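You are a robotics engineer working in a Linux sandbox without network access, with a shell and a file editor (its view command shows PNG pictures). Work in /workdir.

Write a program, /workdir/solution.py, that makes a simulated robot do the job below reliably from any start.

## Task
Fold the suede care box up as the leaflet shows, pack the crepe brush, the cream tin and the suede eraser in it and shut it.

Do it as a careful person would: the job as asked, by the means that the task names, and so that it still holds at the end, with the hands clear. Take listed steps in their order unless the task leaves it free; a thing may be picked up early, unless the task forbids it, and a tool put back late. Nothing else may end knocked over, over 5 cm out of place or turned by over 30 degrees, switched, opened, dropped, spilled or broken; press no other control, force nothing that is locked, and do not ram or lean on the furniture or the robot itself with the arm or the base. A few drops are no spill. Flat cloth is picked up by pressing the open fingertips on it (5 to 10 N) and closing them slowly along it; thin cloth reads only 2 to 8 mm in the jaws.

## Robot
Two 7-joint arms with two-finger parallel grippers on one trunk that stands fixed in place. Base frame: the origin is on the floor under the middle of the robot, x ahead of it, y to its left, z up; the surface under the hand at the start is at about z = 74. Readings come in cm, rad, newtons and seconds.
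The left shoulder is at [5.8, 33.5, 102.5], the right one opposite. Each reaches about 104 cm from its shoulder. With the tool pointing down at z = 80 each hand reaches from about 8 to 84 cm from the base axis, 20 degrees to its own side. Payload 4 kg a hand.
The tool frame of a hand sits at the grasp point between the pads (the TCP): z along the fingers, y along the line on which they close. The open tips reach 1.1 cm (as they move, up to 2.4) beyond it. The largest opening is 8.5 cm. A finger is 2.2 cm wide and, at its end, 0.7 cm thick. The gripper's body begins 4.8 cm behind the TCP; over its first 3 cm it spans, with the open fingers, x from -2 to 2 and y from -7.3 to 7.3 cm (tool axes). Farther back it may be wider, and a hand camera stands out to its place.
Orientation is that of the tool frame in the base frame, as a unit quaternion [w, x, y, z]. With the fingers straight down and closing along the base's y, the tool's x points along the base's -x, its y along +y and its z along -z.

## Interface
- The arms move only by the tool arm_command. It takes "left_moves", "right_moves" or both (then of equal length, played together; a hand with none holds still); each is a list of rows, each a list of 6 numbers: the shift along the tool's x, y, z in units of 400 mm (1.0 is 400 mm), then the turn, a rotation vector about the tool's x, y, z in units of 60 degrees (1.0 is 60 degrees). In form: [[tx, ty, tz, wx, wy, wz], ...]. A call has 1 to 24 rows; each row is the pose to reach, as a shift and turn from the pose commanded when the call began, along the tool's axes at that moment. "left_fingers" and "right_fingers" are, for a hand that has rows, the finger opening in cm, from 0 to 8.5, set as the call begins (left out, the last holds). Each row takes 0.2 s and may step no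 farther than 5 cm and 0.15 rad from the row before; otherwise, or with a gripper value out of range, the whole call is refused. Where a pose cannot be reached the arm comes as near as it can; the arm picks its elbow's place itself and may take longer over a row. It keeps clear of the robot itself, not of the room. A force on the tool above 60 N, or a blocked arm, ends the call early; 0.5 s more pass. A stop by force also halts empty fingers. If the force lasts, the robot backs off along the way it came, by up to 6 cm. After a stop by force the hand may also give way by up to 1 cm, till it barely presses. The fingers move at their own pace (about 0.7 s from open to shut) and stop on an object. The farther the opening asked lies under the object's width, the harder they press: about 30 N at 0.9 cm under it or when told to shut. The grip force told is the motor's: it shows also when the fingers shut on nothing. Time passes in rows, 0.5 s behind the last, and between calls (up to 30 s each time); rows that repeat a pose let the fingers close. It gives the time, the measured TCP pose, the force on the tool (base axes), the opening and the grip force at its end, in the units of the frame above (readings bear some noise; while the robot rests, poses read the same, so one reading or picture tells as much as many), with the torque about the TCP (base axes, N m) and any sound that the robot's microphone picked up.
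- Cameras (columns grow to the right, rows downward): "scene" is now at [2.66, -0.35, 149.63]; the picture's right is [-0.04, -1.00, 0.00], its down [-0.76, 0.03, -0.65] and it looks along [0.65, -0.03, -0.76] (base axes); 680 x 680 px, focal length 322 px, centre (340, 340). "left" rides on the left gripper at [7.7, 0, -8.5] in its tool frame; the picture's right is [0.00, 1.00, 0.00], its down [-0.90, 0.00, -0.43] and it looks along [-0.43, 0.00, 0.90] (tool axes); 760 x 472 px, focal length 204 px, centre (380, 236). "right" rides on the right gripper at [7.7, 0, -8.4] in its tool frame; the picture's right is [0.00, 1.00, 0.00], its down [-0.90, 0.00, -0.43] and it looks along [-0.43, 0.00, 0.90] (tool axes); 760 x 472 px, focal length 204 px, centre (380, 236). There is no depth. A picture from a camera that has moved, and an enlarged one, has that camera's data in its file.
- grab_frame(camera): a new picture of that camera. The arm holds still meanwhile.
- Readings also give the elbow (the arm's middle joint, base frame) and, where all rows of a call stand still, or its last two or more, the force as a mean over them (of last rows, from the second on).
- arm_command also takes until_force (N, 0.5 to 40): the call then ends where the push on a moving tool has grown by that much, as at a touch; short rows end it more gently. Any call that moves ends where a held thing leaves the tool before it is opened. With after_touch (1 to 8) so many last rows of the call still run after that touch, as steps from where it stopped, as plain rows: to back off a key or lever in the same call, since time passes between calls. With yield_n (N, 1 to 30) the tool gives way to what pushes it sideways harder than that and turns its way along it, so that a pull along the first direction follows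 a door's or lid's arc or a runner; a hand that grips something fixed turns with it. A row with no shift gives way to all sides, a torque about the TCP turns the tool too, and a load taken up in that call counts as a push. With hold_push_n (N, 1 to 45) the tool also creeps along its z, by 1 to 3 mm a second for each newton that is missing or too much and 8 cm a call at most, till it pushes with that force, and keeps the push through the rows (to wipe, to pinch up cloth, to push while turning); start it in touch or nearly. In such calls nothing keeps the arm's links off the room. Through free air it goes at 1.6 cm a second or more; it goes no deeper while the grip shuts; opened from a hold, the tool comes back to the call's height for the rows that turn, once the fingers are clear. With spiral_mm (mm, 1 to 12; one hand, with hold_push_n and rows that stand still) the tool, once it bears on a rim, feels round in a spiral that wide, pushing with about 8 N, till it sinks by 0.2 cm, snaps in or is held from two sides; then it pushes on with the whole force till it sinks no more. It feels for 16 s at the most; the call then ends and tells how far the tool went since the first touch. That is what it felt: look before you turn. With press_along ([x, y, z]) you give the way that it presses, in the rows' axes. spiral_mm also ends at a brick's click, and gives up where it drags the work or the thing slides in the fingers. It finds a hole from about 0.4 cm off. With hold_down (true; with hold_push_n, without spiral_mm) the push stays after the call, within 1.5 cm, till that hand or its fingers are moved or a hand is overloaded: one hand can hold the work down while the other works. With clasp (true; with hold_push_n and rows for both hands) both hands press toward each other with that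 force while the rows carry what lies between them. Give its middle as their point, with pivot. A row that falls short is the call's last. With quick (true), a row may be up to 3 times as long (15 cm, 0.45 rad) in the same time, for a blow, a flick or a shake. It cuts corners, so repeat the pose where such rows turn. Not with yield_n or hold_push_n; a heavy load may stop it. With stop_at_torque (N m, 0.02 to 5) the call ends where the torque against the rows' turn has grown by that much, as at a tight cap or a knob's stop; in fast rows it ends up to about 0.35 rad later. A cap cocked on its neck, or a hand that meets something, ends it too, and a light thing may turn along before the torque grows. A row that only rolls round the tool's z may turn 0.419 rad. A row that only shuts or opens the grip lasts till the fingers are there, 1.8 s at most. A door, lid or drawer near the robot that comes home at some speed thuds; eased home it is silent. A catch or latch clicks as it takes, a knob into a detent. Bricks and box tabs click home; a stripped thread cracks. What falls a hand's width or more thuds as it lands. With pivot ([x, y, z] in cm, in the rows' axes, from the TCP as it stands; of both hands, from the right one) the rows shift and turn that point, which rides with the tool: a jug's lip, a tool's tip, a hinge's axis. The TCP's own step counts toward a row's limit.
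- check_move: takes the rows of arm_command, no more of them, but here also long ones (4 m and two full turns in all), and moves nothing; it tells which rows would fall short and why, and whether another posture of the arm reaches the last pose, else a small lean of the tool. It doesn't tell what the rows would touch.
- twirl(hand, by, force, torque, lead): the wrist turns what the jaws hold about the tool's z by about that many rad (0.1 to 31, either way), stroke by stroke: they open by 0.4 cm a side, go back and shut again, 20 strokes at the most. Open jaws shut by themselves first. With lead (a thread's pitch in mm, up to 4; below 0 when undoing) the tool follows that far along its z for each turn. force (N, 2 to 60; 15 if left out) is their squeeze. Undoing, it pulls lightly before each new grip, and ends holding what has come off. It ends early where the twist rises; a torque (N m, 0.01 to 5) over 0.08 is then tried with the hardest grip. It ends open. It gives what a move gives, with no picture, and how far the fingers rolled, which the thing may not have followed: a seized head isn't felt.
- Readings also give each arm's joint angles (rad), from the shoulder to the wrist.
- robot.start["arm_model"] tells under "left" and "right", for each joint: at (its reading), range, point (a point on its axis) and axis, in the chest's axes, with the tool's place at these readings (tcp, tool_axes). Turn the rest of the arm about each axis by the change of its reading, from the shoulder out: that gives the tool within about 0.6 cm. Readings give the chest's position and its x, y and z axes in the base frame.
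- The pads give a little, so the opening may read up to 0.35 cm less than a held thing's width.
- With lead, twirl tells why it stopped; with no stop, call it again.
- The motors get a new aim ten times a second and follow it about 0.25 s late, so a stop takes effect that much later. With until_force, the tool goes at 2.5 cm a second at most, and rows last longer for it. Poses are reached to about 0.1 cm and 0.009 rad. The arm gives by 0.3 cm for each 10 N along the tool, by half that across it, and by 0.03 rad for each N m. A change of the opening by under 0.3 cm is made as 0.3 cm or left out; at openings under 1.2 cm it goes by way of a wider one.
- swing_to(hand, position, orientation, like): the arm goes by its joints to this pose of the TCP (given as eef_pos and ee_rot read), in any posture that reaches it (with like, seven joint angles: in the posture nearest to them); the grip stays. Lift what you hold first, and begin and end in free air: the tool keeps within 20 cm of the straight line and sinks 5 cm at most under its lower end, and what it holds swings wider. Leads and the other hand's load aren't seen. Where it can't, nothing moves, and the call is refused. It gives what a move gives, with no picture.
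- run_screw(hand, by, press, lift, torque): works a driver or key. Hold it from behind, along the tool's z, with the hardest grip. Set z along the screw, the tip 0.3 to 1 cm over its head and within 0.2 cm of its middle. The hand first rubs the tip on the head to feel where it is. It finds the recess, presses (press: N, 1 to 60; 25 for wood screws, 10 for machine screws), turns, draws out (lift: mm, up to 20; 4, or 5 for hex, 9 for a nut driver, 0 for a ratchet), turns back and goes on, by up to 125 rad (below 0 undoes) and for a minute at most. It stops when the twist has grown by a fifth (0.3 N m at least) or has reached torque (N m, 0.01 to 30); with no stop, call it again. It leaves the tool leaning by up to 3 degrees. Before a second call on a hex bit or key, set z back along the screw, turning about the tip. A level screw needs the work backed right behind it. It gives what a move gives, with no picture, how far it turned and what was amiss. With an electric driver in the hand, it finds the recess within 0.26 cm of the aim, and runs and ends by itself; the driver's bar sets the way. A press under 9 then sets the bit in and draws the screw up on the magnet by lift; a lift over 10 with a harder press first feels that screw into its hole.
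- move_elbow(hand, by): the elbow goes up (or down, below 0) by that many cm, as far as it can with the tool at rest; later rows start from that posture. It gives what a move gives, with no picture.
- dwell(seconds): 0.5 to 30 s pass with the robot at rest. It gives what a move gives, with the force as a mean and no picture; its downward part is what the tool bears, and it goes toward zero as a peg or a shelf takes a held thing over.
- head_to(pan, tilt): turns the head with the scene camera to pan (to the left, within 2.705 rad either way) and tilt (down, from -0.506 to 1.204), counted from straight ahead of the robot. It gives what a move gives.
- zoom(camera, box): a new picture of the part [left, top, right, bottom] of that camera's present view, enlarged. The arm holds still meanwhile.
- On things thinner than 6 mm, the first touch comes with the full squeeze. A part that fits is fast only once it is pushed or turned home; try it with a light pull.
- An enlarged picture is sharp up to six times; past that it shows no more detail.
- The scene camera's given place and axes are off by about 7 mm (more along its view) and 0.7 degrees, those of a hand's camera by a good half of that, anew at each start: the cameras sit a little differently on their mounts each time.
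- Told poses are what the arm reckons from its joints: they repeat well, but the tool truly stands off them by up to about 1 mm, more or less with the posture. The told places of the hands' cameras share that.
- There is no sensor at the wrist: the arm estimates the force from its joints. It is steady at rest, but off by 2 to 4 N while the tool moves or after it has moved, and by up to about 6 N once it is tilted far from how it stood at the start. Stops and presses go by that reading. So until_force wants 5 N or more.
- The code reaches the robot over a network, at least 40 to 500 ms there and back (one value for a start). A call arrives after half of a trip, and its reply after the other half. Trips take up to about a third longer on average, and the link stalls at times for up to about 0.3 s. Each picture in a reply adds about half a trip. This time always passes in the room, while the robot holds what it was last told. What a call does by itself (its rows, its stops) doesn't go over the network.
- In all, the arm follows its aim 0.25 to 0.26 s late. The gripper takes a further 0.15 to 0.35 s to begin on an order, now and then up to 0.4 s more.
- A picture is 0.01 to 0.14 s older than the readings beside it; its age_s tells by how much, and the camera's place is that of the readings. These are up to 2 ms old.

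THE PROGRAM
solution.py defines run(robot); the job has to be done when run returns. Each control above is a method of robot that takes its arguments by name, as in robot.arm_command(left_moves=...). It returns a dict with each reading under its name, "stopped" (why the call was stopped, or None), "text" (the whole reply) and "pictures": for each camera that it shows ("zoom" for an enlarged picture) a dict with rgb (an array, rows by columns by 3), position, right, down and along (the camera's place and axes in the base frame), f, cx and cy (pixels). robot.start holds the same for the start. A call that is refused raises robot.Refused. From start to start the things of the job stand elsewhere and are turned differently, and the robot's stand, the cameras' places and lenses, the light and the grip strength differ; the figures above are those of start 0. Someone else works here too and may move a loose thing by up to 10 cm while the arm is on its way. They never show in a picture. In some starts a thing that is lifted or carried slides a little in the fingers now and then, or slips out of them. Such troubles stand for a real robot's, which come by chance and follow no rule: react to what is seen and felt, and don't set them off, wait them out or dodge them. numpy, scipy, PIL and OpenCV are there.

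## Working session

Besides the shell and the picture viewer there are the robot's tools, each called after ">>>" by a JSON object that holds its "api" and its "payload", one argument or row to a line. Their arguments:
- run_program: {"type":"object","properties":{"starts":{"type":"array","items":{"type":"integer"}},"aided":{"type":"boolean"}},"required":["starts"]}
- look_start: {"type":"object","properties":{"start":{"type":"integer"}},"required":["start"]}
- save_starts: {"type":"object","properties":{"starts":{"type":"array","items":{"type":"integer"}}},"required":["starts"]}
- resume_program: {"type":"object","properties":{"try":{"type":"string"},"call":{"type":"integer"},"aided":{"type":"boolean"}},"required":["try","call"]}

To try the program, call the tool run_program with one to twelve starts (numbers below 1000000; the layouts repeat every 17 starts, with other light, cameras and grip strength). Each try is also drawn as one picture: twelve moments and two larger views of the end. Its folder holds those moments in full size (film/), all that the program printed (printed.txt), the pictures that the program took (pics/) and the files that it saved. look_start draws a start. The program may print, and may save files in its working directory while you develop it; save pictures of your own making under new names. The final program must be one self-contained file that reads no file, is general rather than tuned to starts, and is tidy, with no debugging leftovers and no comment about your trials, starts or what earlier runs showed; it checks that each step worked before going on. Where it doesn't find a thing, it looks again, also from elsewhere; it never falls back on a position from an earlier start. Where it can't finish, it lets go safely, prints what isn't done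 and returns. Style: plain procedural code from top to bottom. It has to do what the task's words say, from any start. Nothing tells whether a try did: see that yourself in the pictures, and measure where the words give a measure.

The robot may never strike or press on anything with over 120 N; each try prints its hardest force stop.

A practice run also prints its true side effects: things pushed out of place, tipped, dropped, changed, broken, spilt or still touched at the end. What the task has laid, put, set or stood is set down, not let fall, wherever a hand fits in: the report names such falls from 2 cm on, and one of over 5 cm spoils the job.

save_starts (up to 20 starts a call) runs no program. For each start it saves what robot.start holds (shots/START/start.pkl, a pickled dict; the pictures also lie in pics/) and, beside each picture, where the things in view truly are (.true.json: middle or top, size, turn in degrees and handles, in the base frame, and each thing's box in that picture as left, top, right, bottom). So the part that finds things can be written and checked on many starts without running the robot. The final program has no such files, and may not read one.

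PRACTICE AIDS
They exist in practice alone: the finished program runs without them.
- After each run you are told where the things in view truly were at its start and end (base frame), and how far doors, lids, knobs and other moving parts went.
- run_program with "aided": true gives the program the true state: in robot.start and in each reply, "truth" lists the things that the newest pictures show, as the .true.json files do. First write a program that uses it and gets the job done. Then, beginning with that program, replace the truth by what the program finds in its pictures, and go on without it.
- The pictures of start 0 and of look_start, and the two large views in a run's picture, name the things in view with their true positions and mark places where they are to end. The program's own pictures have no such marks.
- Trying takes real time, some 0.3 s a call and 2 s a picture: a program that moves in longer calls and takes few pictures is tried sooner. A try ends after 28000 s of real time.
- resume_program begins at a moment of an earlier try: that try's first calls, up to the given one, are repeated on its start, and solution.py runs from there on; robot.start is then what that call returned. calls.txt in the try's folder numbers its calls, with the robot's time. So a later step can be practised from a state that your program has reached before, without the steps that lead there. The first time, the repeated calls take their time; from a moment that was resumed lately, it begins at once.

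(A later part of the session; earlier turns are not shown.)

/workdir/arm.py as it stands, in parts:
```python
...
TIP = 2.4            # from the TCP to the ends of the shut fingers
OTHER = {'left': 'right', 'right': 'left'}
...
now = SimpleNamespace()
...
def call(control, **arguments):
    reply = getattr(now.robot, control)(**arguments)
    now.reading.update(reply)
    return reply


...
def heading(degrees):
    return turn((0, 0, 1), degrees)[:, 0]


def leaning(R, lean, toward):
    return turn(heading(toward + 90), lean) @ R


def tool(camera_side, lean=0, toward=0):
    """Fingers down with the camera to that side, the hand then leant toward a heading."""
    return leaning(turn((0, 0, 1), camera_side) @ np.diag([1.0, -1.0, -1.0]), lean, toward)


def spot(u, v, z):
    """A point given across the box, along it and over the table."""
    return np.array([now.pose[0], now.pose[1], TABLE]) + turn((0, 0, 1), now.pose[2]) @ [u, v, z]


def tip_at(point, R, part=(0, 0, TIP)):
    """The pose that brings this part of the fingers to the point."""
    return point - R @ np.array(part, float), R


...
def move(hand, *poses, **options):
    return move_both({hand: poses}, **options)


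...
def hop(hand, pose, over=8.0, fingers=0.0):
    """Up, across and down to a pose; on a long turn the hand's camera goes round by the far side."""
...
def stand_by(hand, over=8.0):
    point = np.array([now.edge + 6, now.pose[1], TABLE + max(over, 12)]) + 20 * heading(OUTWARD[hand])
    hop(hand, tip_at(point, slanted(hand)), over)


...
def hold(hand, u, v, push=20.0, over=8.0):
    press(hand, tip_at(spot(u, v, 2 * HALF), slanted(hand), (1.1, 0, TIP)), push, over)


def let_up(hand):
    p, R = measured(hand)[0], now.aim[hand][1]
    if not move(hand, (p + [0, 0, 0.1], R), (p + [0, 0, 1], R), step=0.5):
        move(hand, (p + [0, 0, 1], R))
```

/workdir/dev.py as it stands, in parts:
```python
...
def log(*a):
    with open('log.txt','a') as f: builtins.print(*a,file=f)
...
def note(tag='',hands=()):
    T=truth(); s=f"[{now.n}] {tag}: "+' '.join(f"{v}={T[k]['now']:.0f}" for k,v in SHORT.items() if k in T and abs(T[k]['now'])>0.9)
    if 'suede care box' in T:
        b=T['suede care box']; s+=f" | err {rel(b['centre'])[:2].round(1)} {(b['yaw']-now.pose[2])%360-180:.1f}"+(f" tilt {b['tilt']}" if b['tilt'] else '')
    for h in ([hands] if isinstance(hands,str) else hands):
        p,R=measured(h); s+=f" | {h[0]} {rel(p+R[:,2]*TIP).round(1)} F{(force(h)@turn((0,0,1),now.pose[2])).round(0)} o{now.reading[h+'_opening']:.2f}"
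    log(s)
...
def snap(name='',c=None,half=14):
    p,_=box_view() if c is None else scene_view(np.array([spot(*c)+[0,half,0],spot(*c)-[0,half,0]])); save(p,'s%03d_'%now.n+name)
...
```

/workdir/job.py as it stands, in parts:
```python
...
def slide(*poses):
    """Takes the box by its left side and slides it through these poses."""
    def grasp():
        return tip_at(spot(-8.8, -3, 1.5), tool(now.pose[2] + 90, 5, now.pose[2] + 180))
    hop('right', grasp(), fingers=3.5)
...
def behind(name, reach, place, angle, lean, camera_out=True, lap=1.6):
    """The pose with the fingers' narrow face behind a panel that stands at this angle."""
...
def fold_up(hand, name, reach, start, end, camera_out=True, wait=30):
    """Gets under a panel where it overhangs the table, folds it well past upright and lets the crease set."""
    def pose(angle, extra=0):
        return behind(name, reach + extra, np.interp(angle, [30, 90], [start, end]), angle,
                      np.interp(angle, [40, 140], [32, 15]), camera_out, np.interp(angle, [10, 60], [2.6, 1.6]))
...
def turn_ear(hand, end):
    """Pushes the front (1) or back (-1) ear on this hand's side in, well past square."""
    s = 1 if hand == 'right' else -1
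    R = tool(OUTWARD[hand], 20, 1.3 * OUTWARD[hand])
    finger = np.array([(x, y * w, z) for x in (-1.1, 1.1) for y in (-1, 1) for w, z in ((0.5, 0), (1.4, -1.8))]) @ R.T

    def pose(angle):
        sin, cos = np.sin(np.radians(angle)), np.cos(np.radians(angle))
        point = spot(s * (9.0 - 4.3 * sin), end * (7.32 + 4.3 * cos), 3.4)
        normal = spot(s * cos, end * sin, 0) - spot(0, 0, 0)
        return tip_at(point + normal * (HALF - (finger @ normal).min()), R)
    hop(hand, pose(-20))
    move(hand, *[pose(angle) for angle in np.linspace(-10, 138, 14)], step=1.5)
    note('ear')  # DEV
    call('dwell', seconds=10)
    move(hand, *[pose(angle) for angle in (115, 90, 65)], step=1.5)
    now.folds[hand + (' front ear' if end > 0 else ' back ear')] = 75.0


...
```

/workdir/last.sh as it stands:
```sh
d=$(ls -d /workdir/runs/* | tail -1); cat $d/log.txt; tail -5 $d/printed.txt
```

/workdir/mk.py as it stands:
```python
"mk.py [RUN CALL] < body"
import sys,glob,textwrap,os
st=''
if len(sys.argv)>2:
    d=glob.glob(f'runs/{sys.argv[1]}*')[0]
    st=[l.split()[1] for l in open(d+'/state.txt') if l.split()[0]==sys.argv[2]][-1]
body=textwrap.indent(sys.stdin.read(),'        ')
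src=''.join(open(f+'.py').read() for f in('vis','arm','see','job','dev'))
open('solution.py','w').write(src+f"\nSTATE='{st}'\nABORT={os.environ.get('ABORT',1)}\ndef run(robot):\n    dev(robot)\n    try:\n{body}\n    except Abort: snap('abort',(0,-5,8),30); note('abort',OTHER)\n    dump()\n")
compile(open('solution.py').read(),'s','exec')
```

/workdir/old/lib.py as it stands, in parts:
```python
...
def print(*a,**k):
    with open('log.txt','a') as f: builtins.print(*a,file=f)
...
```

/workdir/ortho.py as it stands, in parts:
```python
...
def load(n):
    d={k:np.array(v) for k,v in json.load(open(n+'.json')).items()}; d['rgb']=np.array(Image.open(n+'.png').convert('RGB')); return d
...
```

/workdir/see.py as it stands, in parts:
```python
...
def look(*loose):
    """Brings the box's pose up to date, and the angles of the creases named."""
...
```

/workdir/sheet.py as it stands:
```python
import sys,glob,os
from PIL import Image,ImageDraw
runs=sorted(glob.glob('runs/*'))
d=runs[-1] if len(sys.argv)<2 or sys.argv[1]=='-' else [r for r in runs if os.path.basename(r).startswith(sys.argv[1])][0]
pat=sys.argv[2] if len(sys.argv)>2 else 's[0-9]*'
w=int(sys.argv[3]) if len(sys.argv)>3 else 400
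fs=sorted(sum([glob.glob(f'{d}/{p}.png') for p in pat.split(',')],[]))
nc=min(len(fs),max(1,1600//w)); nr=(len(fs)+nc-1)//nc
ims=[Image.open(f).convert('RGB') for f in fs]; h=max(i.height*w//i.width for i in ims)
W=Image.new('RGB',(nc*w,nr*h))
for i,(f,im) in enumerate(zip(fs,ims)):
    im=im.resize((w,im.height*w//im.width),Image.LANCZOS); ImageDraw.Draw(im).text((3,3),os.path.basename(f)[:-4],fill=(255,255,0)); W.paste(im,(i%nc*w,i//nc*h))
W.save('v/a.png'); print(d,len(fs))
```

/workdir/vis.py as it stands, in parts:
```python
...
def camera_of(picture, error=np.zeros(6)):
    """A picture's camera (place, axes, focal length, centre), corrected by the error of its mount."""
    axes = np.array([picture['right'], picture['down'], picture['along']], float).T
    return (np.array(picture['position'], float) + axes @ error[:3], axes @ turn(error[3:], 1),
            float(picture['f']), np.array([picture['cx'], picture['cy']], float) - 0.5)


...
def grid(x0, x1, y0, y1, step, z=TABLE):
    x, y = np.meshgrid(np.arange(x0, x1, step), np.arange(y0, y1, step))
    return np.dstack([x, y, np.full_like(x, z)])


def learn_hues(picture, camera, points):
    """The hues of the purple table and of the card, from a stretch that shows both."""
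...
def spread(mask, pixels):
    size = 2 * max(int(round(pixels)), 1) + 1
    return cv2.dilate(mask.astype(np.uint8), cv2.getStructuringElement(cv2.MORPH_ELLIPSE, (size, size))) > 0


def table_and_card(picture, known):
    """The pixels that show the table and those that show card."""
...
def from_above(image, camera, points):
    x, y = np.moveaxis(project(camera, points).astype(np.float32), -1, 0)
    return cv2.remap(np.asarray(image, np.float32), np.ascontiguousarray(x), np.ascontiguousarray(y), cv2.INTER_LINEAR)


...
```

```bash
cd /workdir && sh last.sh; python3 sheet.py - 's[0-9]*' 500
```

```text
[93] touch: SL=75 SR=77 FEL=77 FER=80 BEL=67 BER=79 | err [0.  0.1] -0.0 | r [ 0.1 20.1 -0. ] F[2. 2. 4.] o0.00
[94] preload: SL=75 SR=77 FEL=77 FER=80 BEL=67 BER=79 | err [ 0.  -0.1] -1.0 | l [-1.9 -2.8  0.8] F[-1. -3. 22.] o0.00 | r [ 0.4 19.3  0.1] F[ 2. 13.  0.] o0.00
[95] 20: SL=75 SR=77 FEL=77 FER=80 BEL=67 BER=79 FW=8 WT=12 IW=11 | err [ 0.  -0.2] -1.0 | l [-1.9 -2.8  0.8] F[-1. -3. 22.] o0.00 | r [ 0.4 18.5  3.5] F[ 4. 10.  2.] o0.00
[96] 60: SL=75 SR=77 FEL=77 FER=80 BEL=67 BER=79 FW=18 WT=53 IW=14 | err [ 0.  -0.2] -1.0 | l [-1.9 -2.8  0.8] F[-1. -3. 22.] o0.00 | r [ 0.2 14.2  7.1] F[ 2.  5. -1.] o0.00
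[97] 100: SL=74 SR=77 FEL=80 FER=81 BEL=67 BER=79 FW=63 WT=66 IW=10 | err [ 0.  -0.2] -1.0 | l [-1.9 -2.8  0.8] F[-1. -3. 22.] o0.00 | r [-0.   7.   8.5] F[1. 4. 2.] o0.00
[100] released: SL=74 SR=77 FEL=77 FER=80 BEL=67 BER=79 FW=34 WT=37 IW=1 | err [ 0.  -0.1] -1.0
[106] a: SL=74 SR=77 FEL=81 FER=82 BEL=67 BER=79 FW=66 WT=55 IW=5 | err [ 0.  -0.1] -1.0 | l [-1.9 -2.8  0.8] F[-0. -2. 22.] o0.00 | r [0.6 9.7 8.3] F[2. 3. 3.] o4.43
[107] b: SL=88 SR=88 FEL=105 FER=100 BEL=67 BER=79 FW=84 WT=84 IW=14 | err [ 0.  -0.1] -1.0 | l [-1.9 -2.8  0.8] F[-0. -2. 22.] o0.00 | r [0.5 5.9 4.4] F[2. 2. 4.] o4.54
[109] c: SL=88 SR=88 FEL=89 FER=89 BEL=67 BER=79 FW=87 WT=78 IW=56 | err [ 0.  -0.1] -1.0 | l [-1.9 -2.8  0.8] F[-0. -2. 22.] o0.00 | r [0.5 5.6 1.1] F[-0. -0.  0.] o4.46
   <111> stopped in row 4 (right hand): the held thing left the tool; the commanded pose is now the measured one
[111] pinch: SL=88 SR=88 FEL=89 FER=89 BEL=67 BER=79 FW=88 WT=77 IW=73 | err [ 0.1 -0.1] -1.0 | l [-1.9 -2.8  0.9] F[-0.  1.  1.] o0.00 | r [0.6 6.2 0.8] F[1. 0. 0.] o3.53
[112] pinch: SL=88 SR=88 FEL=90 FER=90 BEL=67 BER=79 FW=88 WT=81 IW=81 | err [0.1 0. ] -0.0 tilt 1 | l [-1.9 -2.7  0.9] F[1. 3. 1.] o0.00 | r [0.5 6.7 1.1] F[ 1.  0. -1.] o2.30
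[113] pinch: SL=88 SR=88 FEL=90 FER=90 BEL=67 BER=79 FW=89 WT=76 IW=94 | err [0.  0.1] -0.0 | l [-1.9 -2.7  0.8] F[1. 3. 1.] o0.00 | r [0.4 7.1 1.1] F[ 1. -2.  1.] o1.73
[114] pinch: SL=88 SR=88 FEL=90 FER=90 BEL=67 BER=79 FW=90 WT=70 IW=110 | err [0.1 0.2] -0.0 | l [-1.9 -2.8  0.8] F[1. 1. 1.] o0.00 | r [0.6 7.4 1.1] F[3. 1. 0.] o0.94
[115] open: SL=88 SR=88 FEL=90 FER=90 BEL=67 BER=79 FW=90 WT=71 IW=108 | err [0.1 0.2] -0.0 | l [-1.9 -2.8  0.8] F[1. 1. 1.] o0.00 | r [0.5 7.3 1.1] F[0. 0. 0.] o2.56
runs/029_start2 5
```

View /workdir/v/a.png

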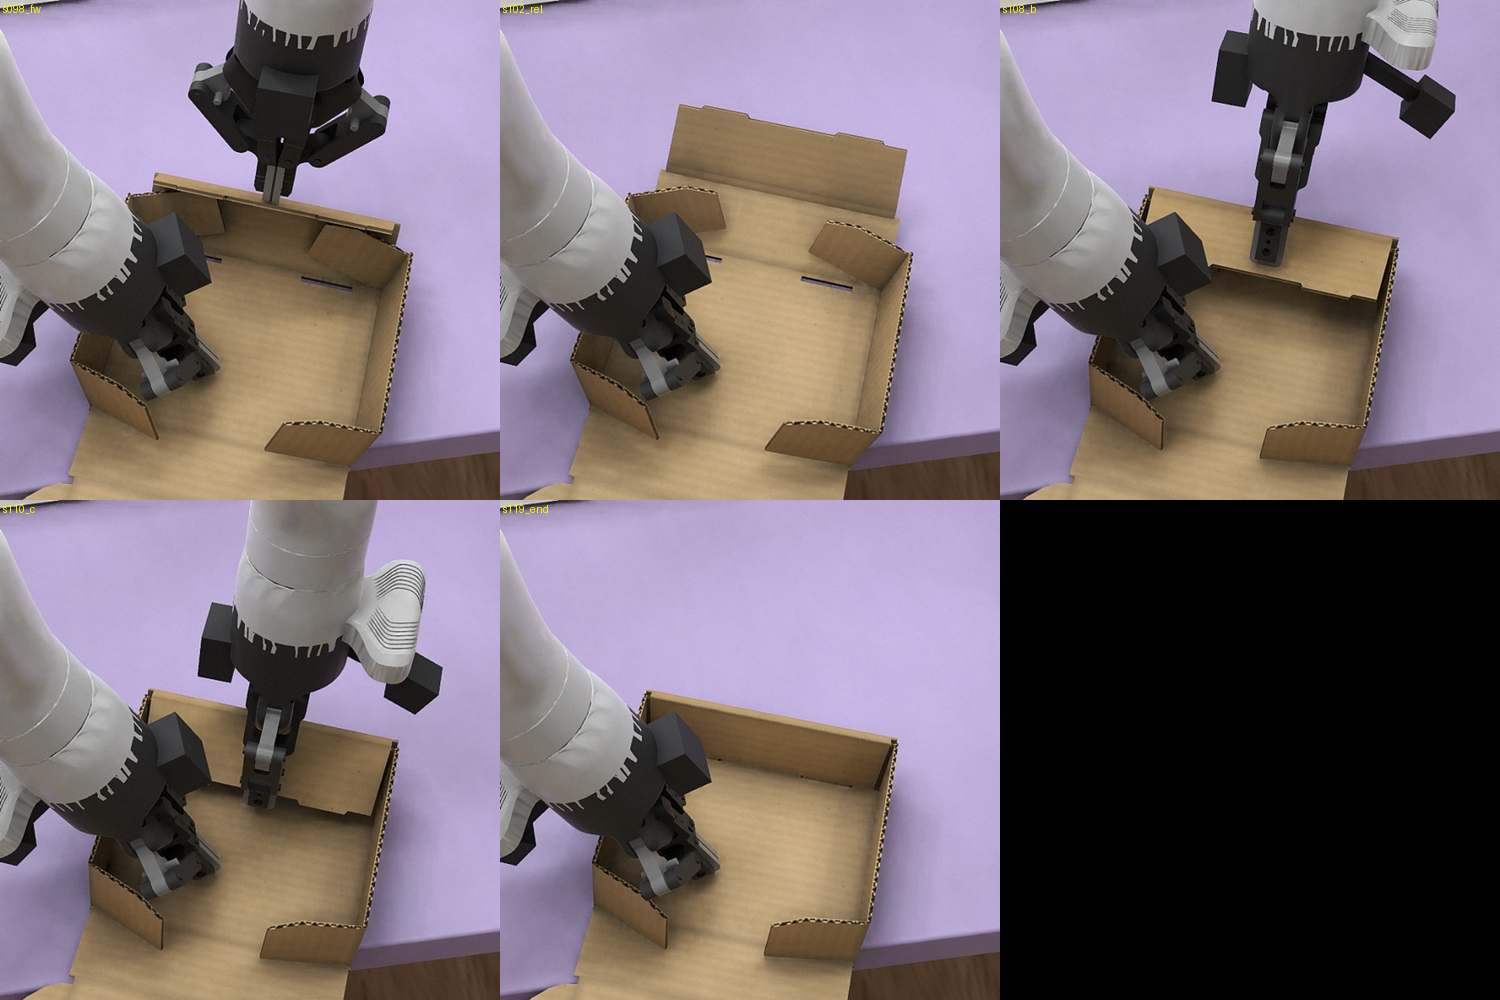

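```bash
cd /workdir && python3 mk.py 029 119 <<'E'
R=tool(now.pose[2])
hop('right',tip_at(spot(0,-1,3),tool(now.pose[2]+180-0,10,now.pose[2]-90)) if 0 else tip_at(spot(0,6.9,7),R))
for z in (5.4,5.1,4.8,4.5,4.2):
    move('right',tip_at(spot(0,6.9,z),R),step=0.3); note(f'z{z}','right')
log(now.reading['text'])
move('right',tip_at(spot(0,6.9,7),R)); note('up'); call('dwell',seconds=20); note('later')
stand_by('right'); snap('tabs',(4,7,1),5)
E
```

```text
(no output)
```

>>> {"api": "resume_program", "payload": {
  "try": "029_start2",
  "call": 119,
  "aided": true
}}

```text
start 2: the program ran to its end; ended at 388 s after 10 calls; force stops 0; side effects: care box is still touched; picture: runs/030_start2/film.png
truly, at the start (base frame, cm): suede care box middle [63.0, -13.6, 74.1], turned -178.0 degrees; crepe brush middle [66.3, 24.7, 75.3], turned -1.0 degrees; suede care box inside top [63.0, -13.8, 74.3], turned -178.0 degrees; cream tin middle [63.1, 11.5, 75.1], turned 102.0 degrees; suede eraser middle [53.3, 9.9, 74.9], turned 9.0 degrees; suede care box right back ear middle [52.1, -24.1, 74.1], turned to 0.0 degrees (shut 90.0, open 0.0); suede care box right side middle [51.8, -14.0, 74.1], turned to -0.0 degrees (shut 90.0, open 0.0); suede care box right lid wing middle [53.4, -34.2, 74.1], turned to 0.0 degrees (shut 90.0, open 0.0); suede care box back wall middle [63.3, -23.9, 74.1], turned to -0.0 degrees (shut 90.0, open 0.0); suede care box right front ear middle [51.5, -3.7, 74.1], turned to -0.0 degrees (shut 90.0, open 0.0); suede care box lid middle [63.6, -33.6, 74.1], turned to 0.0 degrees (shut 90.0, open 0.0); suede care box front wall middle [62.7, -3.4, 74.1], turned to -0.0 degrees (shut 90.0, open 0.0); suede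 care box wall top middle [62.6, -0.5, 74.1], turned to -0.0 degrees (shut 90.0, open 0.0); suede care box left back ear middle [74.5, -23.5, 74.1], turned to 0.0 degrees (shut 90.0, open 0.0); suede care box lid flap middle [63.8, -42.8, 74.1], turned to 0.0 degrees (shut 90.0, open 0.0); suede care box left side middle [74.2, -13.3, 74.1], turned to -0.0 degrees (shut 90.0, open 0.0)
truly, at the end (base frame, cm): suede care box middle [52.1, -19.3, 74.1], turned 67.0 degrees; crepe brush middle [66.3, 24.7, 75.3], turned -1.0 degrees; suede care box inside top [51.9, -19.2, 74.3], turned 67.0 degrees; cream tin middle [63.1, 11.5, 75.1], turned 102.0 degrees; suede eraser middle [53.3, 9.9, 74.9], turned 9.0 degrees; suede care box right back ear middle [46.7, -10.4, 76.8], turned to 66.6 degrees (shut 90.0, open 0.0); suede care box right side middle [55.5, -11.3, 76.7], turned to 88.7 degrees (shut 90.0, open 0.0); suede care box back wall middle [42.7, -15.3, 74.2], turned to 0.1 degrees (shut 90.0, open 0.0); suede care box left back ear middle [42.5, -21.7, 76.8], turned to 78.7 degrees (shut 90.0, open 0.0); suede care box inner wall middle [58.5, -22.0, 76.8], turned to 98.4 degrees (shut 90.0, open 0.0); suede care box right front ear middle [61.1, -16.8, 76.8], turned to 89.6 degrees (shut 90.0, open 0.0); suede care box wall top middle [58.9, -22.2, 79.3], turned to 80.7 degrees (shut 90.0, open 0.0); suede care box front wall middle [59.2, -22.3, 76.7], turned to 89.5 degrees (shut 90.0, open 0.0); suede care box left side middle [48.7, -27.3, 76.7], turned to 88.7 degrees (shut 90.0, open 0.0); suede care box left front ear middle [56.6, -27.5, 76.8], turned to 89.6 degrees (shut 90.0, open 0.0); suede care box lid middle [33.7, -11.6, 74.1], turned to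 -0.6 degrees (shut 90.0, open 0.0)
truly, parts that move: suede care box right back ear turns from 90 (shut) to 0 (open) degrees: 0 at the start, 0 to 66.6 on the way, 66.6 at the end; suede care box right side turns from 90 (shut) to 0 (open) degrees: -0 at the start, -0 to 88.7 on the way, 88.7 at the end; suede care box right lid wing turns from 90 (shut) to 0 (open) degrees: 0 at the start, 0 to 0.1 on the way, 0.1 at the end; suede care box back wall turns from 90 (shut) to 0 (open) degrees: -0 at the start, -0 to 0.7 on the way, 0.1 at the end; suede care box right front ear turns from 90 (shut) to 0 (open) degrees: -0 at the start, -0 to 105.5 on the way, 89.6 at the end; suede care box lid turns from 90 (shut) to 0 (open) degrees: 0 at the start, -0.6 to 0 on the way, -0.6 at the end; suede care box front wall turns from 90 (shut) to 0 (open) degrees: -0 at the start, -0 to 90 on the way, 89.5 at the end; suede care box wall top turns from 90 (shut) to 0 (open) degrees: -0 at the start, -0 to 84.3 on the way, 80.7 at the end
```

```bash
cd /workdir && sh last.sh; python3 sheet.py - 's[0-9]*' 700
```

```text
[121] z5.4: SL=88 SR=88 FEL=90 FER=90 BEL=67 BER=79 FW=90 WT=71 IW=108 | err [0.1 0.2] -0.0 | r [-0.   6.9  5.6] F[3. 1. 2.] o0.00
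[122] z5.1: SL=88 SR=88 FEL=90 FER=90 BEL=67 BER=79 FW=90 WT=75 IW=104 | err [0.1 0.2] -0.0 | r [-0.   6.9  5.5] F[4. 1. 7.] o0.00
[123] z4.8: SL=89 SR=89 FEL=90 FER=90 BEL=67 BER=79 FW=90 WT=78 IW=100 | err [0.1 0.2] -0.0 | r [-0.   7.   5.4] F[ 5. -0. 10.] o0.00
   <124> heard: click, click
[124] z4.5: SL=89 SR=89 FEL=90 FER=90 BEL=67 BER=79 FW=90 WT=81 IW=98 | err [0.1 0.2] -0.0 | r [-0.   7.   5.4] F[ 5. -2. 16.] o0.00
[125] z4.2: SL=89 SR=89 FEL=90 FER=90 BEL=67 BER=79 FW=90 WT=81 IW=98 | err [0.1 0.2] -0.0 | r [-0.   7.   5.3] F[ 6. -2. 18.] o0.00
clock: 363.4
left_eef_pos: [50.17, -15.09, 76.9]
left_ee_rot: [0.194, 0.683, 0.681, -0.182]
left_contact_force: [0.6, -2.1, -0.1]
left_moment: [0.03, 0.0, 0.0]
left_opening: 0.0
left_finger_force: 21.7
left_joint angles: [0.475, 0.965, -0.278, 1.489, -0.503, 0.428, -1.735]
left_elbow: [36.91, 17.69, 126.61]
right_eef_pos: [58.41, -21.82, 81.74]
right_ee_rot: [0.003, -0.553, 0.833, -0.002]
right_contact_force: [-4.3, -4.2, 18.4]
right_moment: [0.32, 0.11, 0.09]
right_opening: 0.0
right_finger_force: 26.0
right_joint angles: [0.187, 0.77, -0.035, 1.496, 0.031, 0.871, -2.203]
right_elbow: [34.79, -28.09, 132.7]
right joints allow a turn about the tool's z of: [1.571, -6.109]
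chest position: [-0.05, 0.01, 102.47]
chest axes: [[1.0, 0.0, 0.0005], [0.0, 1.0, -0.0001], [-0.0005, 0.0001, 1.0]]
head pan, tilt: [-0.15, 0.932]
[126] up: SL=89 SR=89 FEL=90 FER=90 BEL=67 BER=79 FW=90 WT=81 IW=98 | err [0.1 0.2] -0.0
[127] later: SL=89 SR=89 FEL=90 FER=90 BEL=67 BER=79 FW=90 WT=81 IW=98 | err [0.1 0.2] -0.0
runs/030_start2 1
```

```bash
cd /workdir && ls shots/0 shots/0/pics; python3 - <<'E'
import json,glob,pickle,numpy as np
exec(open('vis.py').read())
for s in range(17):
    T={}
    for f in glob.glob(f'shots/{s}/pics/*.true.json'):
        j=json.load(open(f))
        for t in (j if isinstance(j,list) else j['things']): T[t['name']]=t
    st=pickle.load(open(f'shots/{s}/start.pkl','rb')); p=st['pictures']['scene']
    h=learn_hues(p,camera_of(p),grid(50,82,-55,15,.5)); plane=grid(20,70,-45,15,.2,71)
    sh=from_above(table_and_card(p,h)[0],camera_of(p),plane)>.5
    E=np.median(plane[0,(~spread(~sh,3)).argmax(1),0])-.7
    print(s,'E%.0f'%E,' | '.join('%s %.0f,%.0f,%.0f°'%(k.split()[-1],*T[k]['centre'][:2],T[k]['yaw']) for k in('suede care box','crepe brush','cream tin','suede eraser') if k in T), np.round(st['chest position'],0))
print(T['crepe brush'],T['cream tin'],T['suede eraser'],T['suede care box inside'])
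E
```

```text
shots/0:
pics
start.pkl

shots/0/pics:
000_left.json
000_left.png
000_left.true.json
000_right.json
000_right.png
000_right.true.json
000_scene.json
000_scene.png
000_scene.true.json
0 E43 box 64,-15,179° | brush 80,19,26° | tin 75,9,177° | eraser 64,21,-138° [  0.  -0. 102.]
1 E43 box 62,-25,178° | brush 73,2,-142° | tin 87,11,-35° | eraser 53,-1,-130° [  0.   0. 102.]
2 E44 box 63,-14,-178° | brush 66,25,-1° | tin 63,12,102° | eraser 53,10,9° [ -0.   0. 102.]
3 E38 box 63,-21,168° | brush 49,13,-159° | tin 62,4,90° | eraser 52,2,-59° [ -0.  -0. 102.]
4 E48 box 62,-9,157° | brush 89,11,163° | tin 68,25,178° | eraser 54,20,46° [  0.   0. 102.]
5 E43 box 70,-15,148° | brush 70,25,-11° | tin 54,21,-64° | eraser 58,3,80° [ -0.  -0. 102.]
6 E43 box 58,-2,167° | brush 75,19,-165° | tin 68,30,36° | eraser 82,-2,172° [ -0.   0. 102.]
7 E49 box 64,-6,165° | brush 91,24,52° | tin 78,17,68° | eraser 68,21,151° [  0.   0. 102.]
8 E43 box 66,-26,166° | brush 65,3,103° | tin 52,4,-150° | eraser 57,15,-91° [ -0.   0. 102.]
9 E44 box 61,-16,-178° | brush 84,2,105° | tin 69,26,131° | eraser 53,19,-159° [  0.   0. 102.]
10 E43 box 64,-10,169° | brush 50,14,157° | tin 65,15,18° | eraser 56,27,47° [ -0.   0. 102.]
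11 E46 box 65,-22,-157° | brush 86,10,164° | tin 68,19,83° | eraser 62,8,-145° [ -0.   0. 103.]
12 E47 box 64,4,179° | brush 80,34,84° | tin 71,31,43° | eraser 63,28,-54° [ -0.   0. 102.]
13 E44 box 58,-24,-179° | brush 55,3,91° | tin 83,6,-2° | eraser 64,5,-16° [ -0.  -0. 102.]
14 E44 box 65,-18,148° | brush 72,14,-38° | tin 81,22,7° | eraser 53,25,104° [  0.   0. 102.]
15 E43 box 65,-24,175° | brush 89,15,-110° | tin 66,-1,88° | eraser 60,8,-31° [ -0.  -0. 102.]
16 E49 box 66,-23,-159° | brush 73,4,167° | tin 67,17,52° | eraser 58,10,78° [ -0.   0. 102.]
{'name': 'crepe brush', 'centre': [72.9, 4.4, 75.3], 'size': [10.0, 3.4, 2.6], 'yaw': 167.0, 'tilt': 0, 'foot_top_z': [74.0, 76.6], 'box': [297, 284, 311, 327]} {'name': 'cream tin', 'centre': [66.6, 17.1, 75.1], 'size': [5.2, 5.2, 2.2], 'yaw': 52.0, 'tilt': 0, 'foot_top_z': [74.0, 76.2], 'box': [348, 265, 375, 293]} {'name': 'suede eraser', 'centre': [57.5, 9.9, 74.9], 'size': [5.8, 2.7, 1.9], 'yaw': 78.0, 'tilt': 0, 'foot_top_z': [74.0, 75.9], 'box': [299, 224, 336, 247]} {'name': 'suede care box inside', 'top': [65.9, -23.0, 74.3], 'size': [14.6, 11.6], 'yaw': -159.0}
```

```bash
cd /workdir && python3 - <<'E'
s=open('job.py').read()
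s=s.replace("return tip_at(spot(-8.8, -3, 1.5), tool(now.pose[2] + 90, 5, now.pose[2] + 180))",
"""R = tool(now.pose[2] + 90, 0.6 * (90 - now.folds['left side']), now.pose[2] + 180)
        return tip_at(spot(-8.7, -2, 1.8), leaning(R, 12, now.pose[2] - 90))""")
s+='''

def lid_parts(y):
    slide([now.edge + 16, y, -90], [now.edge + 27.5, y, -90])
    look()
    hold('right', 3.5, -18)
    fold_up('left', 'flap', 4.26, -3, -3, camera_out=False)
    stand_by('left')
    let_up('right')
    slide([now.edge + 21, y, -90])
    look()
    for hand, s in (('left', 1), ('right', -1)):
        hold(OTHER[hand], 2 * s, -19)
        fold_up(hand, hand + ' wing', 4.35, -23.2, -21)
        stand_by(hand)
        let_up(OTHER[hand])
        stand_by(OTHER[hand])
        look()


def raise_back():
    hold('left', 0, 0, 15)

    def pose(angle, extra=0):
        return behind('back', 19.5 + extra, np.interp(angle, [10, 50], [-6, 0]), angle, 30, lap=2.4)
    hop('right', pose(-2, 3))
    for a in (20, 45, 70, 95):
        move('right', *[pose(angle) for angle in np.linspace(a - 22, a, 4)], step=1.5)
        note(f'back {a}', 'right')  # DEV
    call('dwell', seconds=10)
    move('right', *[pose(angle, 0.5) for angle in (80, 60, 40, 30)], step=2)
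    note('back')  # DEV
    now.folds.update(back=40.0, lid=10.0)
'''
open('job.py','w').write(s)
E
python3 mk.py 030 129 <<'E'
let_up('left'); stand_by('left')
now.folds.update({'front':90,'top':90,'inner':90,'left side':89,'right side':89,'left front ear':90,'right front ear':90})
look(); lid_parts(-19); slide([now.edge+15,-15,-30]); look(); raise_back(); let_up('left'); stand_by('left'); look('back','lid')
E
```

```text
(no output)
```

>>> {"api": "resume_program", "payload": {
  "try": "030_start2",
  "call": 129,
  "aided": true
}}

```text
start 2: the program ran to its end; ended at 647 s after 78 calls; force stops 0; side effects: care box flap is still touched; picture: runs/031_start2/film.png
truly, at the start (base frame, cm): suede care box middle [63.0, -13.6, 74.1], turned -178.0 degrees; crepe brush middle [66.3, 24.7, 75.3], turned -1.0 degrees; suede care box inside top [63.0, -13.8, 74.3], turned -178.0 degrees; cream tin middle [63.1, 11.5, 75.1], turned 102.0 degrees; suede eraser middle [53.3, 9.9, 74.9], turned 9.0 degrees; suede care box right back ear middle [52.1, -24.1, 74.1], turned to 0.0 degrees (shut 90.0, open 0.0); suede care box right side middle [51.8, -14.0, 74.1], turned to -0.0 degrees (shut 90.0, open 0.0); suede care box right lid wing middle [53.4, -34.2, 74.1], turned to 0.0 degrees (shut 90.0, open 0.0); suede care box back wall middle [63.3, -23.9, 74.1], turned to -0.0 degrees (shut 90.0, open 0.0); suede care box right front ear middle [51.5, -3.7, 74.1], turned to -0.0 degrees (shut 90.0, open 0.0); suede care box lid middle [63.6, -33.6, 74.1], turned to 0.0 degrees (shut 90.0, open 0.0); suede care box front wall middle [62.7, -3.4, 74.1], turned to -0.0 degrees (shut 90.0, open 0.0); suede care box wall top middle [62.6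, -0.5, 74.1], turned to -0.0 degrees (shut 90.0, open 0.0); suede care box left back ear middle [74.5, -23.5, 74.1], turned to 0.0 degrees (shut 90.0, open 0.0); suede care box lid flap middle [63.8, -42.8, 74.1], turned to 0.0 degrees (shut 90.0, open 0.0); suede care box left side middle [74.2, -13.3, 74.1], turned to -0.0 degrees (shut 90.0, open 0.0)
truly, at the end (base frame, cm): suede care box middle [58.4, -15.0, 74.2], turned 150.0 degrees; suede care box inside top [58.3, -15.2, 74.3], turned 150.0 degrees; suede eraser middle [53.3, 9.9, 74.9], turned 9.0 degrees; suede care box lid flap middle [45.0, -38.1, 79.8], turned to 76.7 degrees (shut 90.0, open 0.0); suede care box right lid wing middle [41.4, -27.8, 77.9], turned to 86.5 degrees (shut 90.0, open 0.0); suede care box lid middle [48.5, -32.1, 75.9], turned to 14.5 degrees (shut 90.0, open 0.0); suede care box left lid wing middle [55.8, -36.2, 77.9], turned to 84.6 degrees (shut 90.0, open 0.0); suede care box back wall middle [53.2, -23.9, 74.2], turned to -0.5 degrees (shut 90.0, open 0.0); suede care box right back ear middle [48.9, -19.3, 76.8], turned to 66.8 degrees (shut 90.0, open 0.0); suede care box right side middle [50.8, -10.7, 76.7], turned to 88.6 degrees (shut 90.0, open 0.0); suede care box left back ear middle [59.5, -24.8, 76.8], turned to 78.6 degrees (shut 90.0, open 0.0); suede care box wall top middle [62.1, -8.7, 79.3], turned to 80.7 degrees (shut 90.0, open 0.0); suede care box front wall middle [62.2, -8.4, 76.7], turned to 89.5 degrees (shut 90.0, open 0.0); suede care box inner wall middle [61.9, -9.0, 76.8], turned to 98.4 degrees (shut 90.0, open 0.0); suede care box left side middle [65.9, -19.4, 76.7], turned to 88.7 degrees (shut 90.0, open 0.0)
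truly, parts that move: suede care box right back ear turns from 90 (shut) to 0 (open) degrees: 0 at the start, 0 to 66.9 on the way, 66.8 at the end; suede care box right side turns from 90 (shut) to 0 (open) degrees: -0 at the start, -0 to 89.5 on the way, 88.6 at the end; suede care box right lid wing turns from 90 (shut) to 0 (open) degrees: 0 at the start, 0 to 145.4 on the way, 86.5 at the end; suede care box back wall turns from 90 (shut) to 0 (open) degrees: -0 at the start, -0.5 to 9.2 on the way, -0.5 at the end; suede care box right front ear turns from 90 (shut) to 0 (open) degrees: -0 at the start, -0 to 89.6 on the way, 89.6 at the end; suede care box lid turns from 90 (shut) to 0 (open) degrees: 0 at the start, -0.6 to 63.4 on the way, 14.5 at the end; suede care box front wall turns from 90 (shut) to 0 (open) degrees: -0 at the start, -0 to 89.8 on the way, 89.5 at the end; suede care box wall top turns from 90 (shut) to 0 (open) degrees: -0 at the start, -0 to 80.7 on the way, 80.7 at the end
```

```bash
cd /workdir && sh last.sh | sed 's/SL=8[89] SR=8[89] FEL=90 FER=90//; s/FW=.. WT=.. IW=..//'; python3 sheet.py - 's[0-9]*' 400
```

```text
[132] look [  52.07  -19.37 -112.74] 320/329 :  BEL=67 BER=79  | err [-0.1 -0. ] -0.3
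[136] gripped:  BEL=67 BER=79  | err [ 0.1 -0.1] -0.3
[142] look [ 70.72 -19.05 -89.8 ] 421/423 :  BEL=67 BER=79 | err [-0.   0.1] -0.2
[147] folded [-6.4  0.4  1.1]: SL=89 SR=89 FER=90 BEL=67 BER=79 IW=98 Flap=140 | err [-0.   0.1] -0.2
[155] gripped:  BEL=66 BER=79  | err [-0.   0.1] -0.2
[161] look [ 64.34 -19.05 -89.82] 451/451 :  BEL=66 BER=79 Flap=84 | err [-0.1  0.1] -0.2
[166] folded [-0.6  4.3 -3.9]: SL=89 SR=89 FER=90 BEL=66 BER=79 IW=98 Flap=84 WL=145 | err [0.  0.1] -0.2
[172] look [ 64.41 -19.12 -90.26] 441/446 :  BEL=66 BER=79 Flap=84 WL=87 | err [-0. -0.] 0.3
[178] folded [-1.7 -3.4 -3.4]: SL=89 SR=89 BEL=66 BER=79 WT=81 IW=98 Flap=84 WL=87 WR=141 | err [-0.1  0.1] 0.3
[184] look [ 64.51 -19.07 -90.11] 401/438 :  BEL=66 BER=79 Flap=84 WL=87 WR=85 | err [-0.1 -0. ] 0.1
[188] gripped:  BEL=66 BER=79  WL=87 | err [ 0. -0.] 0.1
[194] look [ 58.24 -15.02 -29.98] 307/396 : SL=90 BEL=66 BER=79  Flap=84 WL=87 WR=85 | err [0. 0.] -0.0
[199] back 20: SL=89 SR=89 BEL=67 BER=79  BW=9 Lid=14 Flap=84 WL=87 | err [0.1 0.1] -0.0 | r [ -4.5 -25.8   4.1] F[ 3. -2. -1.] o0.00
[200] back 45: SL=89 SR=89 BEL=67 BER=79  BW=9 Lid=46 Flap=84 WL=87 | err [0.1 0.1] -0.0 | r [ -0.8 -21.4  11.3] F[ 2. -2.  0.] o0.00
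[201] back 70: SL=89 SR=89 BEL=67 BER=79  BW=7 Lid=63 Flap=87 WL=87 | err [0.1 0.1] -0.0 | r [ -0.  -14.6  15.7] F[ 2. -3.  2.] o0.00
[202] back 95: SL=89 SR=89 BEL=67 BER=79  Lid=23 WL=86 WR=85 | err [0.1 0.1] -0.0 | r [-0.  -7.3 16.7] F[ 3. -1. -1.] o0.00
[204] back: SL=89 SR=89 BEL=67 BER=79  Lid=14 Flap=77 WL=86 | err [0.1 0.1] -0.0
[207] look [ 58.29 -15.1  -29.79] 259/410 back=19 lid=12: SL=89 BEL=67 BER=79  Lid=14 Flap=77 WL=86 WR=85 | err [0.  0.1] -0.2
runs/031_start2 7
```

```bash
cd /workdir && python3 - <<'E'
s=open('job.py').read()
s=s[:s.index('def raise_back')]
s+='''def under_back(angle, reach):
    """The pose with the right fingers, as a bar from the side, behind the back wall at this angle."""
    a = np.radians(angle)
    gap = 1.4 * (abs(np.sin(a)) + np.cos(a))
    point = spot(8.3, -7.67 - reach * np.cos(a) - gap * np.sin(a), reach * np.sin(a) - gap * np.cos(a))
    R = tool(now.pose[2] + 180, np.interp(angle, [30, 80], [52, 62]), now.pose[2])
    return tip_at(point, R, (0, 0, TIP - 2))


def raise_back():
    hold('left', -2, 2, 15)
    hop('right', (under_back(-5, 11)[0] + 4 * heading(now.pose[2]), under_back(-5, 11)[1]))
    move('right', under_back(-5, 11), under_back(15, 9), under_back(30, 7), step=1)
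    note('30', 'right')  # DEV
    move('right', under_back(45, 5.5), under_back(60, 5), step=1)
    note('60', 'right')  # DEV
    move('right', under_back(75, 4.5), under_back(93, 4.2), step=1)
    note('93', 'right'); snap('up', (0, -5, 8), 20)  # DEV
    call('dwell', seconds=20)
    move('right', under_back(75, 4.5), under_back(55, 5), under_back(35, 7), step=1)
    note('back')  # DEV
    now.folds.update(back=48.0, lid=0.0)
'''
open('job.py','w').write(s)
E
python3 mk.py 031 184 <<'E'
slide([now.edge+11.5,-15,-90]); look(); raise_back(); let_up('left'); stand_by('left'); look('back','lid')
E
```

```text
(no output)
```

>>> {"api": "resume_program", "payload": {
  "try": "031_start2",
  "call": 184,
  "aided": true
}}

```text
start 2: the program ran to its end; ended at 658 s after 24 calls; force stops 0; side effects: care box lid is still touched; picture: runs/032_start2/film.png
truly, at the start (base frame, cm): suede care box middle [63.0, -13.6, 74.1], turned -178.0 degrees; crepe brush middle [66.3, 24.7, 75.3], turned -1.0 degrees; suede care box inside top [63.0, -13.8, 74.3], turned -178.0 degrees; cream tin middle [63.1, 11.5, 75.1], turned 102.0 degrees; suede eraser middle [53.3, 9.9, 74.9], turned 9.0 degrees; suede care box right back ear middle [52.1, -24.1, 74.1], turned to 0.0 degrees (shut 90.0, open 0.0); suede care box right side middle [51.8, -14.0, 74.1], turned to -0.0 degrees (shut 90.0, open 0.0); suede care box right lid wing middle [53.4, -34.2, 74.1], turned to 0.0 degrees (shut 90.0, open 0.0); suede care box back wall middle [63.3, -23.9, 74.1], turned to -0.0 degrees (shut 90.0, open 0.0); suede care box right front ear middle [51.5, -3.7, 74.1], turned to -0.0 degrees (shut 90.0, open 0.0); suede care box lid middle [63.6,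 -33.6, 74.1], turned to 0.0 degrees (shut 90.0, open 0.0); suede care box front wall middle [62.7, -3.4, 74.1], turned to -0.0 degrees (shut 90.0, open 0.0); suede care box wall top middle [62.6, -0.5, 74.1], turned to -0.0 degrees (shut 90.0, open 0.0); suede care box left back ear middle [74.5, -23.5, 74.1], turned to 0.0 degrees (shut 90.0, open 0.0); suede care box lid flap middle [63.8, -42.8, 74.1], turned to 0.0 degrees (shut 90.0, open 0.0); suede care box left side middle [74.2, -13.3, 74.1], turned to -0.0 degrees (shut 90.0, open 0.0)
truly, at the end (base frame, cm): suede care box middle [56.2, -13.8, 75.4], turned 89.0 degrees; crepe brush middle [66.3, 24.7, 75.3], turned -1.0 degrees; suede care box inside top [56.0, -13.8, 75.6], turned 89.0 degrees; cream tin middle [63.1, 11.5, 75.1], turned 102.0 degrees; suede eraser middle [53.3, 9.9, 74.9], turned 9.0 degrees; suede care box left lid wing middle [35.8, -21.4, 78.6], turned to 84.6 degrees (shut 90.0, open 0.0); suede care box left back ear middle [48.2, -19.1, 78.9], turned to 78.5 degrees (shut 90.0, open 0.0); suede care box lid middle [36.2, -13.4, 75.4], turned to -0.0 degrees (shut 90.0, open 0.0); suede care box back wall middle [45.9, -13.6, 75.4], turned to -0.1 degrees (shut 90.0, open 0.0); suede care box lid flap middle [28.9, -12.9, 77.5], turned to 84.0 degrees (shut 90.0, open 0.0); suede care box left side middle [56.0, -22.0, 79.2], turned to 88.7 degrees (shut 90.0, open 0.0); suede care box right side middle [56.3, -4.8, 76.7], turned to 88.6 degrees (shut 90.0, open 0.0); suede care box right back ear middle [47.8, -7.2, 77.1], turned to 66.7 degrees (shut 90.0, open 0.0); suede care box right lid wing middle [36.1, -4.9, 76.1], turned to 86.5 degrees (shut 90.0, open 0.0); suede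 care box right front ear middle [63.6, -7.8, 77.2], turned to 89.9 degrees (shut 90.0, open 0.0); suede care box left front ear middle [63.4, -19.3, 78.9], turned to 89.6 degrees (shut 90.0, open 0.0)
truly, parts that move: suede care box right back ear turns from 90 (shut) to 0 (open) degrees: 0 at the start, 0 to 72.7 on the way, 66.7 at the end; suede care box right side turns from 90 (shut) to 0 (open) degrees: -0 at the start, -0 to 89.4 on the way, 88.6 at the end; suede care box right lid wing turns from 90 (shut) to 0 (open) degrees: 0 at the start, 0 to 145.4 on the way, 86.5 at the end; suede care box back wall turns from 90 (shut) to 0 (open) degrees: -0 at the start, -0.5 to 13.7 on the way, -0.1 at the end; suede care box right front ear turns from 90 (shut) to 0 (open) degrees: -0 at the start, -0 to 90 on the way, 89.9 at the end; suede care box lid turns from 90 (shut) to 0 (open) degrees: 0 at the start, -0.8 to 12.1 on the way, -0 at the end; suede care box front wall turns from 90 (shut) to 0 (open) degrees: -0 at the start, -0 to 89.5 on the way, 89.5 at the end; suede care box wall top turns from 90 (shut) to 0 (open) degrees: -0 at the start, -0 to 80.7 on the way, 80.7 at the end
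```

```bash
cd /workdir && cat > last.sh <<'E'
d=$(ls -d /workdir/runs/* | tail -1); cat $d/log.txt | sed -E 's/ (S[LR]=(88|89|90)|FE[LR]=(89|90)|FW=(89|90)|WT=8[01]|IW=9[89])//g'; tail -5 $d/printed.txt
E
sh last.sh; python3 sheet.py - 's[0-9]*' 520
```

```text
[188] gripped: BEL=66 BER=79 WL=87 | err [-0.1 -0. ] 0.1
[194] look [ 54.78 -15.1  -89.96] 425/425 : BEL=66 BER=79 WL=87 WR=85 | err [-0.1  0. ] -0.0
[200] 30: BER=79 BW=10 Lid=12 WR=85 | err [-0.2  0.5] -0.0 tilt 2 | r [  6.8 -15.1   0.6] F[ 6. -3. -1.] o0.00
[201] 60: BEL=67 BER=79 BW=10 WR=85 | err [-0.3  1.1] 1.0 tilt 9 | r [  6.9 -12.5   2.3] F[ 12. -10.  -4.] o0.00
[202] 93: BEL=67 BER=79 BW=10 WR=85 | err [-0.9  2.8] 6.0 tilt 11 | r [ 7.1 -9.9  3.3] F[ 18. -18.  -2.] o0.00
[205] back: BEL=73 BER=78 BW=14 Lid=10 WR=85 | err [-0.9  1.3] -0.0 tilt 1
[208] look [ 57.12 -13.53 -88.97] 239/472 back=34 lid=-18: BEL=67 BER=78 Flap=84 WL=86 WR=85 | err [ 0.3 -0.9] -2.0 tilt 8
runs/032_start2 3
```

View /workdir/v/a.png

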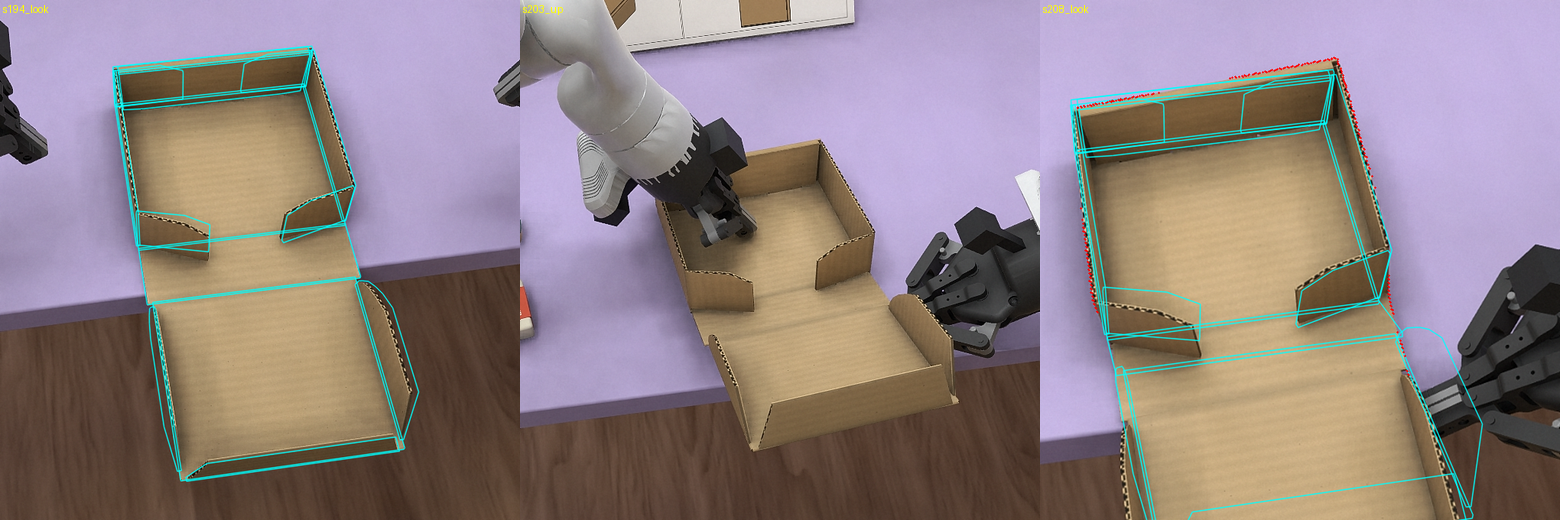

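```bash
cd /workdir && python3 - <<'E'
s=open('job.py').read()
s=s.replace("""    move(hand, *[pose(angle) for angle in np.linspace(-10, 138, 14)], step=1.5)
    note('ear')  # DEV
    call('dwell', seconds=10)
    move(hand, *[pose(angle) for angle in (115, 90, 65)], step=1.5)
    now.folds[hand + (' front ear' if end > 0 else ' back ear')] = 75.0""","""    note('ear', OTHER)  # DEV
    move(hand, *[pose(angle) for angle in np.linspace(-10, 120, 12)], step=1.5)
    note('ear', OTHER)  # DEV
    move(hand, *[pose(angle) for angle in np.linspace(130, 154, 3)], step=1.5)
    note('ear', OTHER)  # DEV
    call('dwell', seconds=30)
    note('ear', OTHER)  # DEV
    move(hand, *[pose(angle) for angle in (130, 110, 90, 70)], step=1.5)
    now.folds[hand + (' front ear' if end > 0 else ' back ear')] = 86.0""")
open('job.py','w').write(s)
E
python3 mk.py 032 194 <<'E'
for hand,s in (('right',-1),('left',1)):
    hold(OTHER[hand],2*s,0); turn_ear(hand,-1); stand_by(hand); let_up(OTHER[hand]); stand_by(OTHER[hand]); look()
raise_back(); let_up('left'); stand_by('left'); look('back','lid')
E
```

```text
(no output)
```

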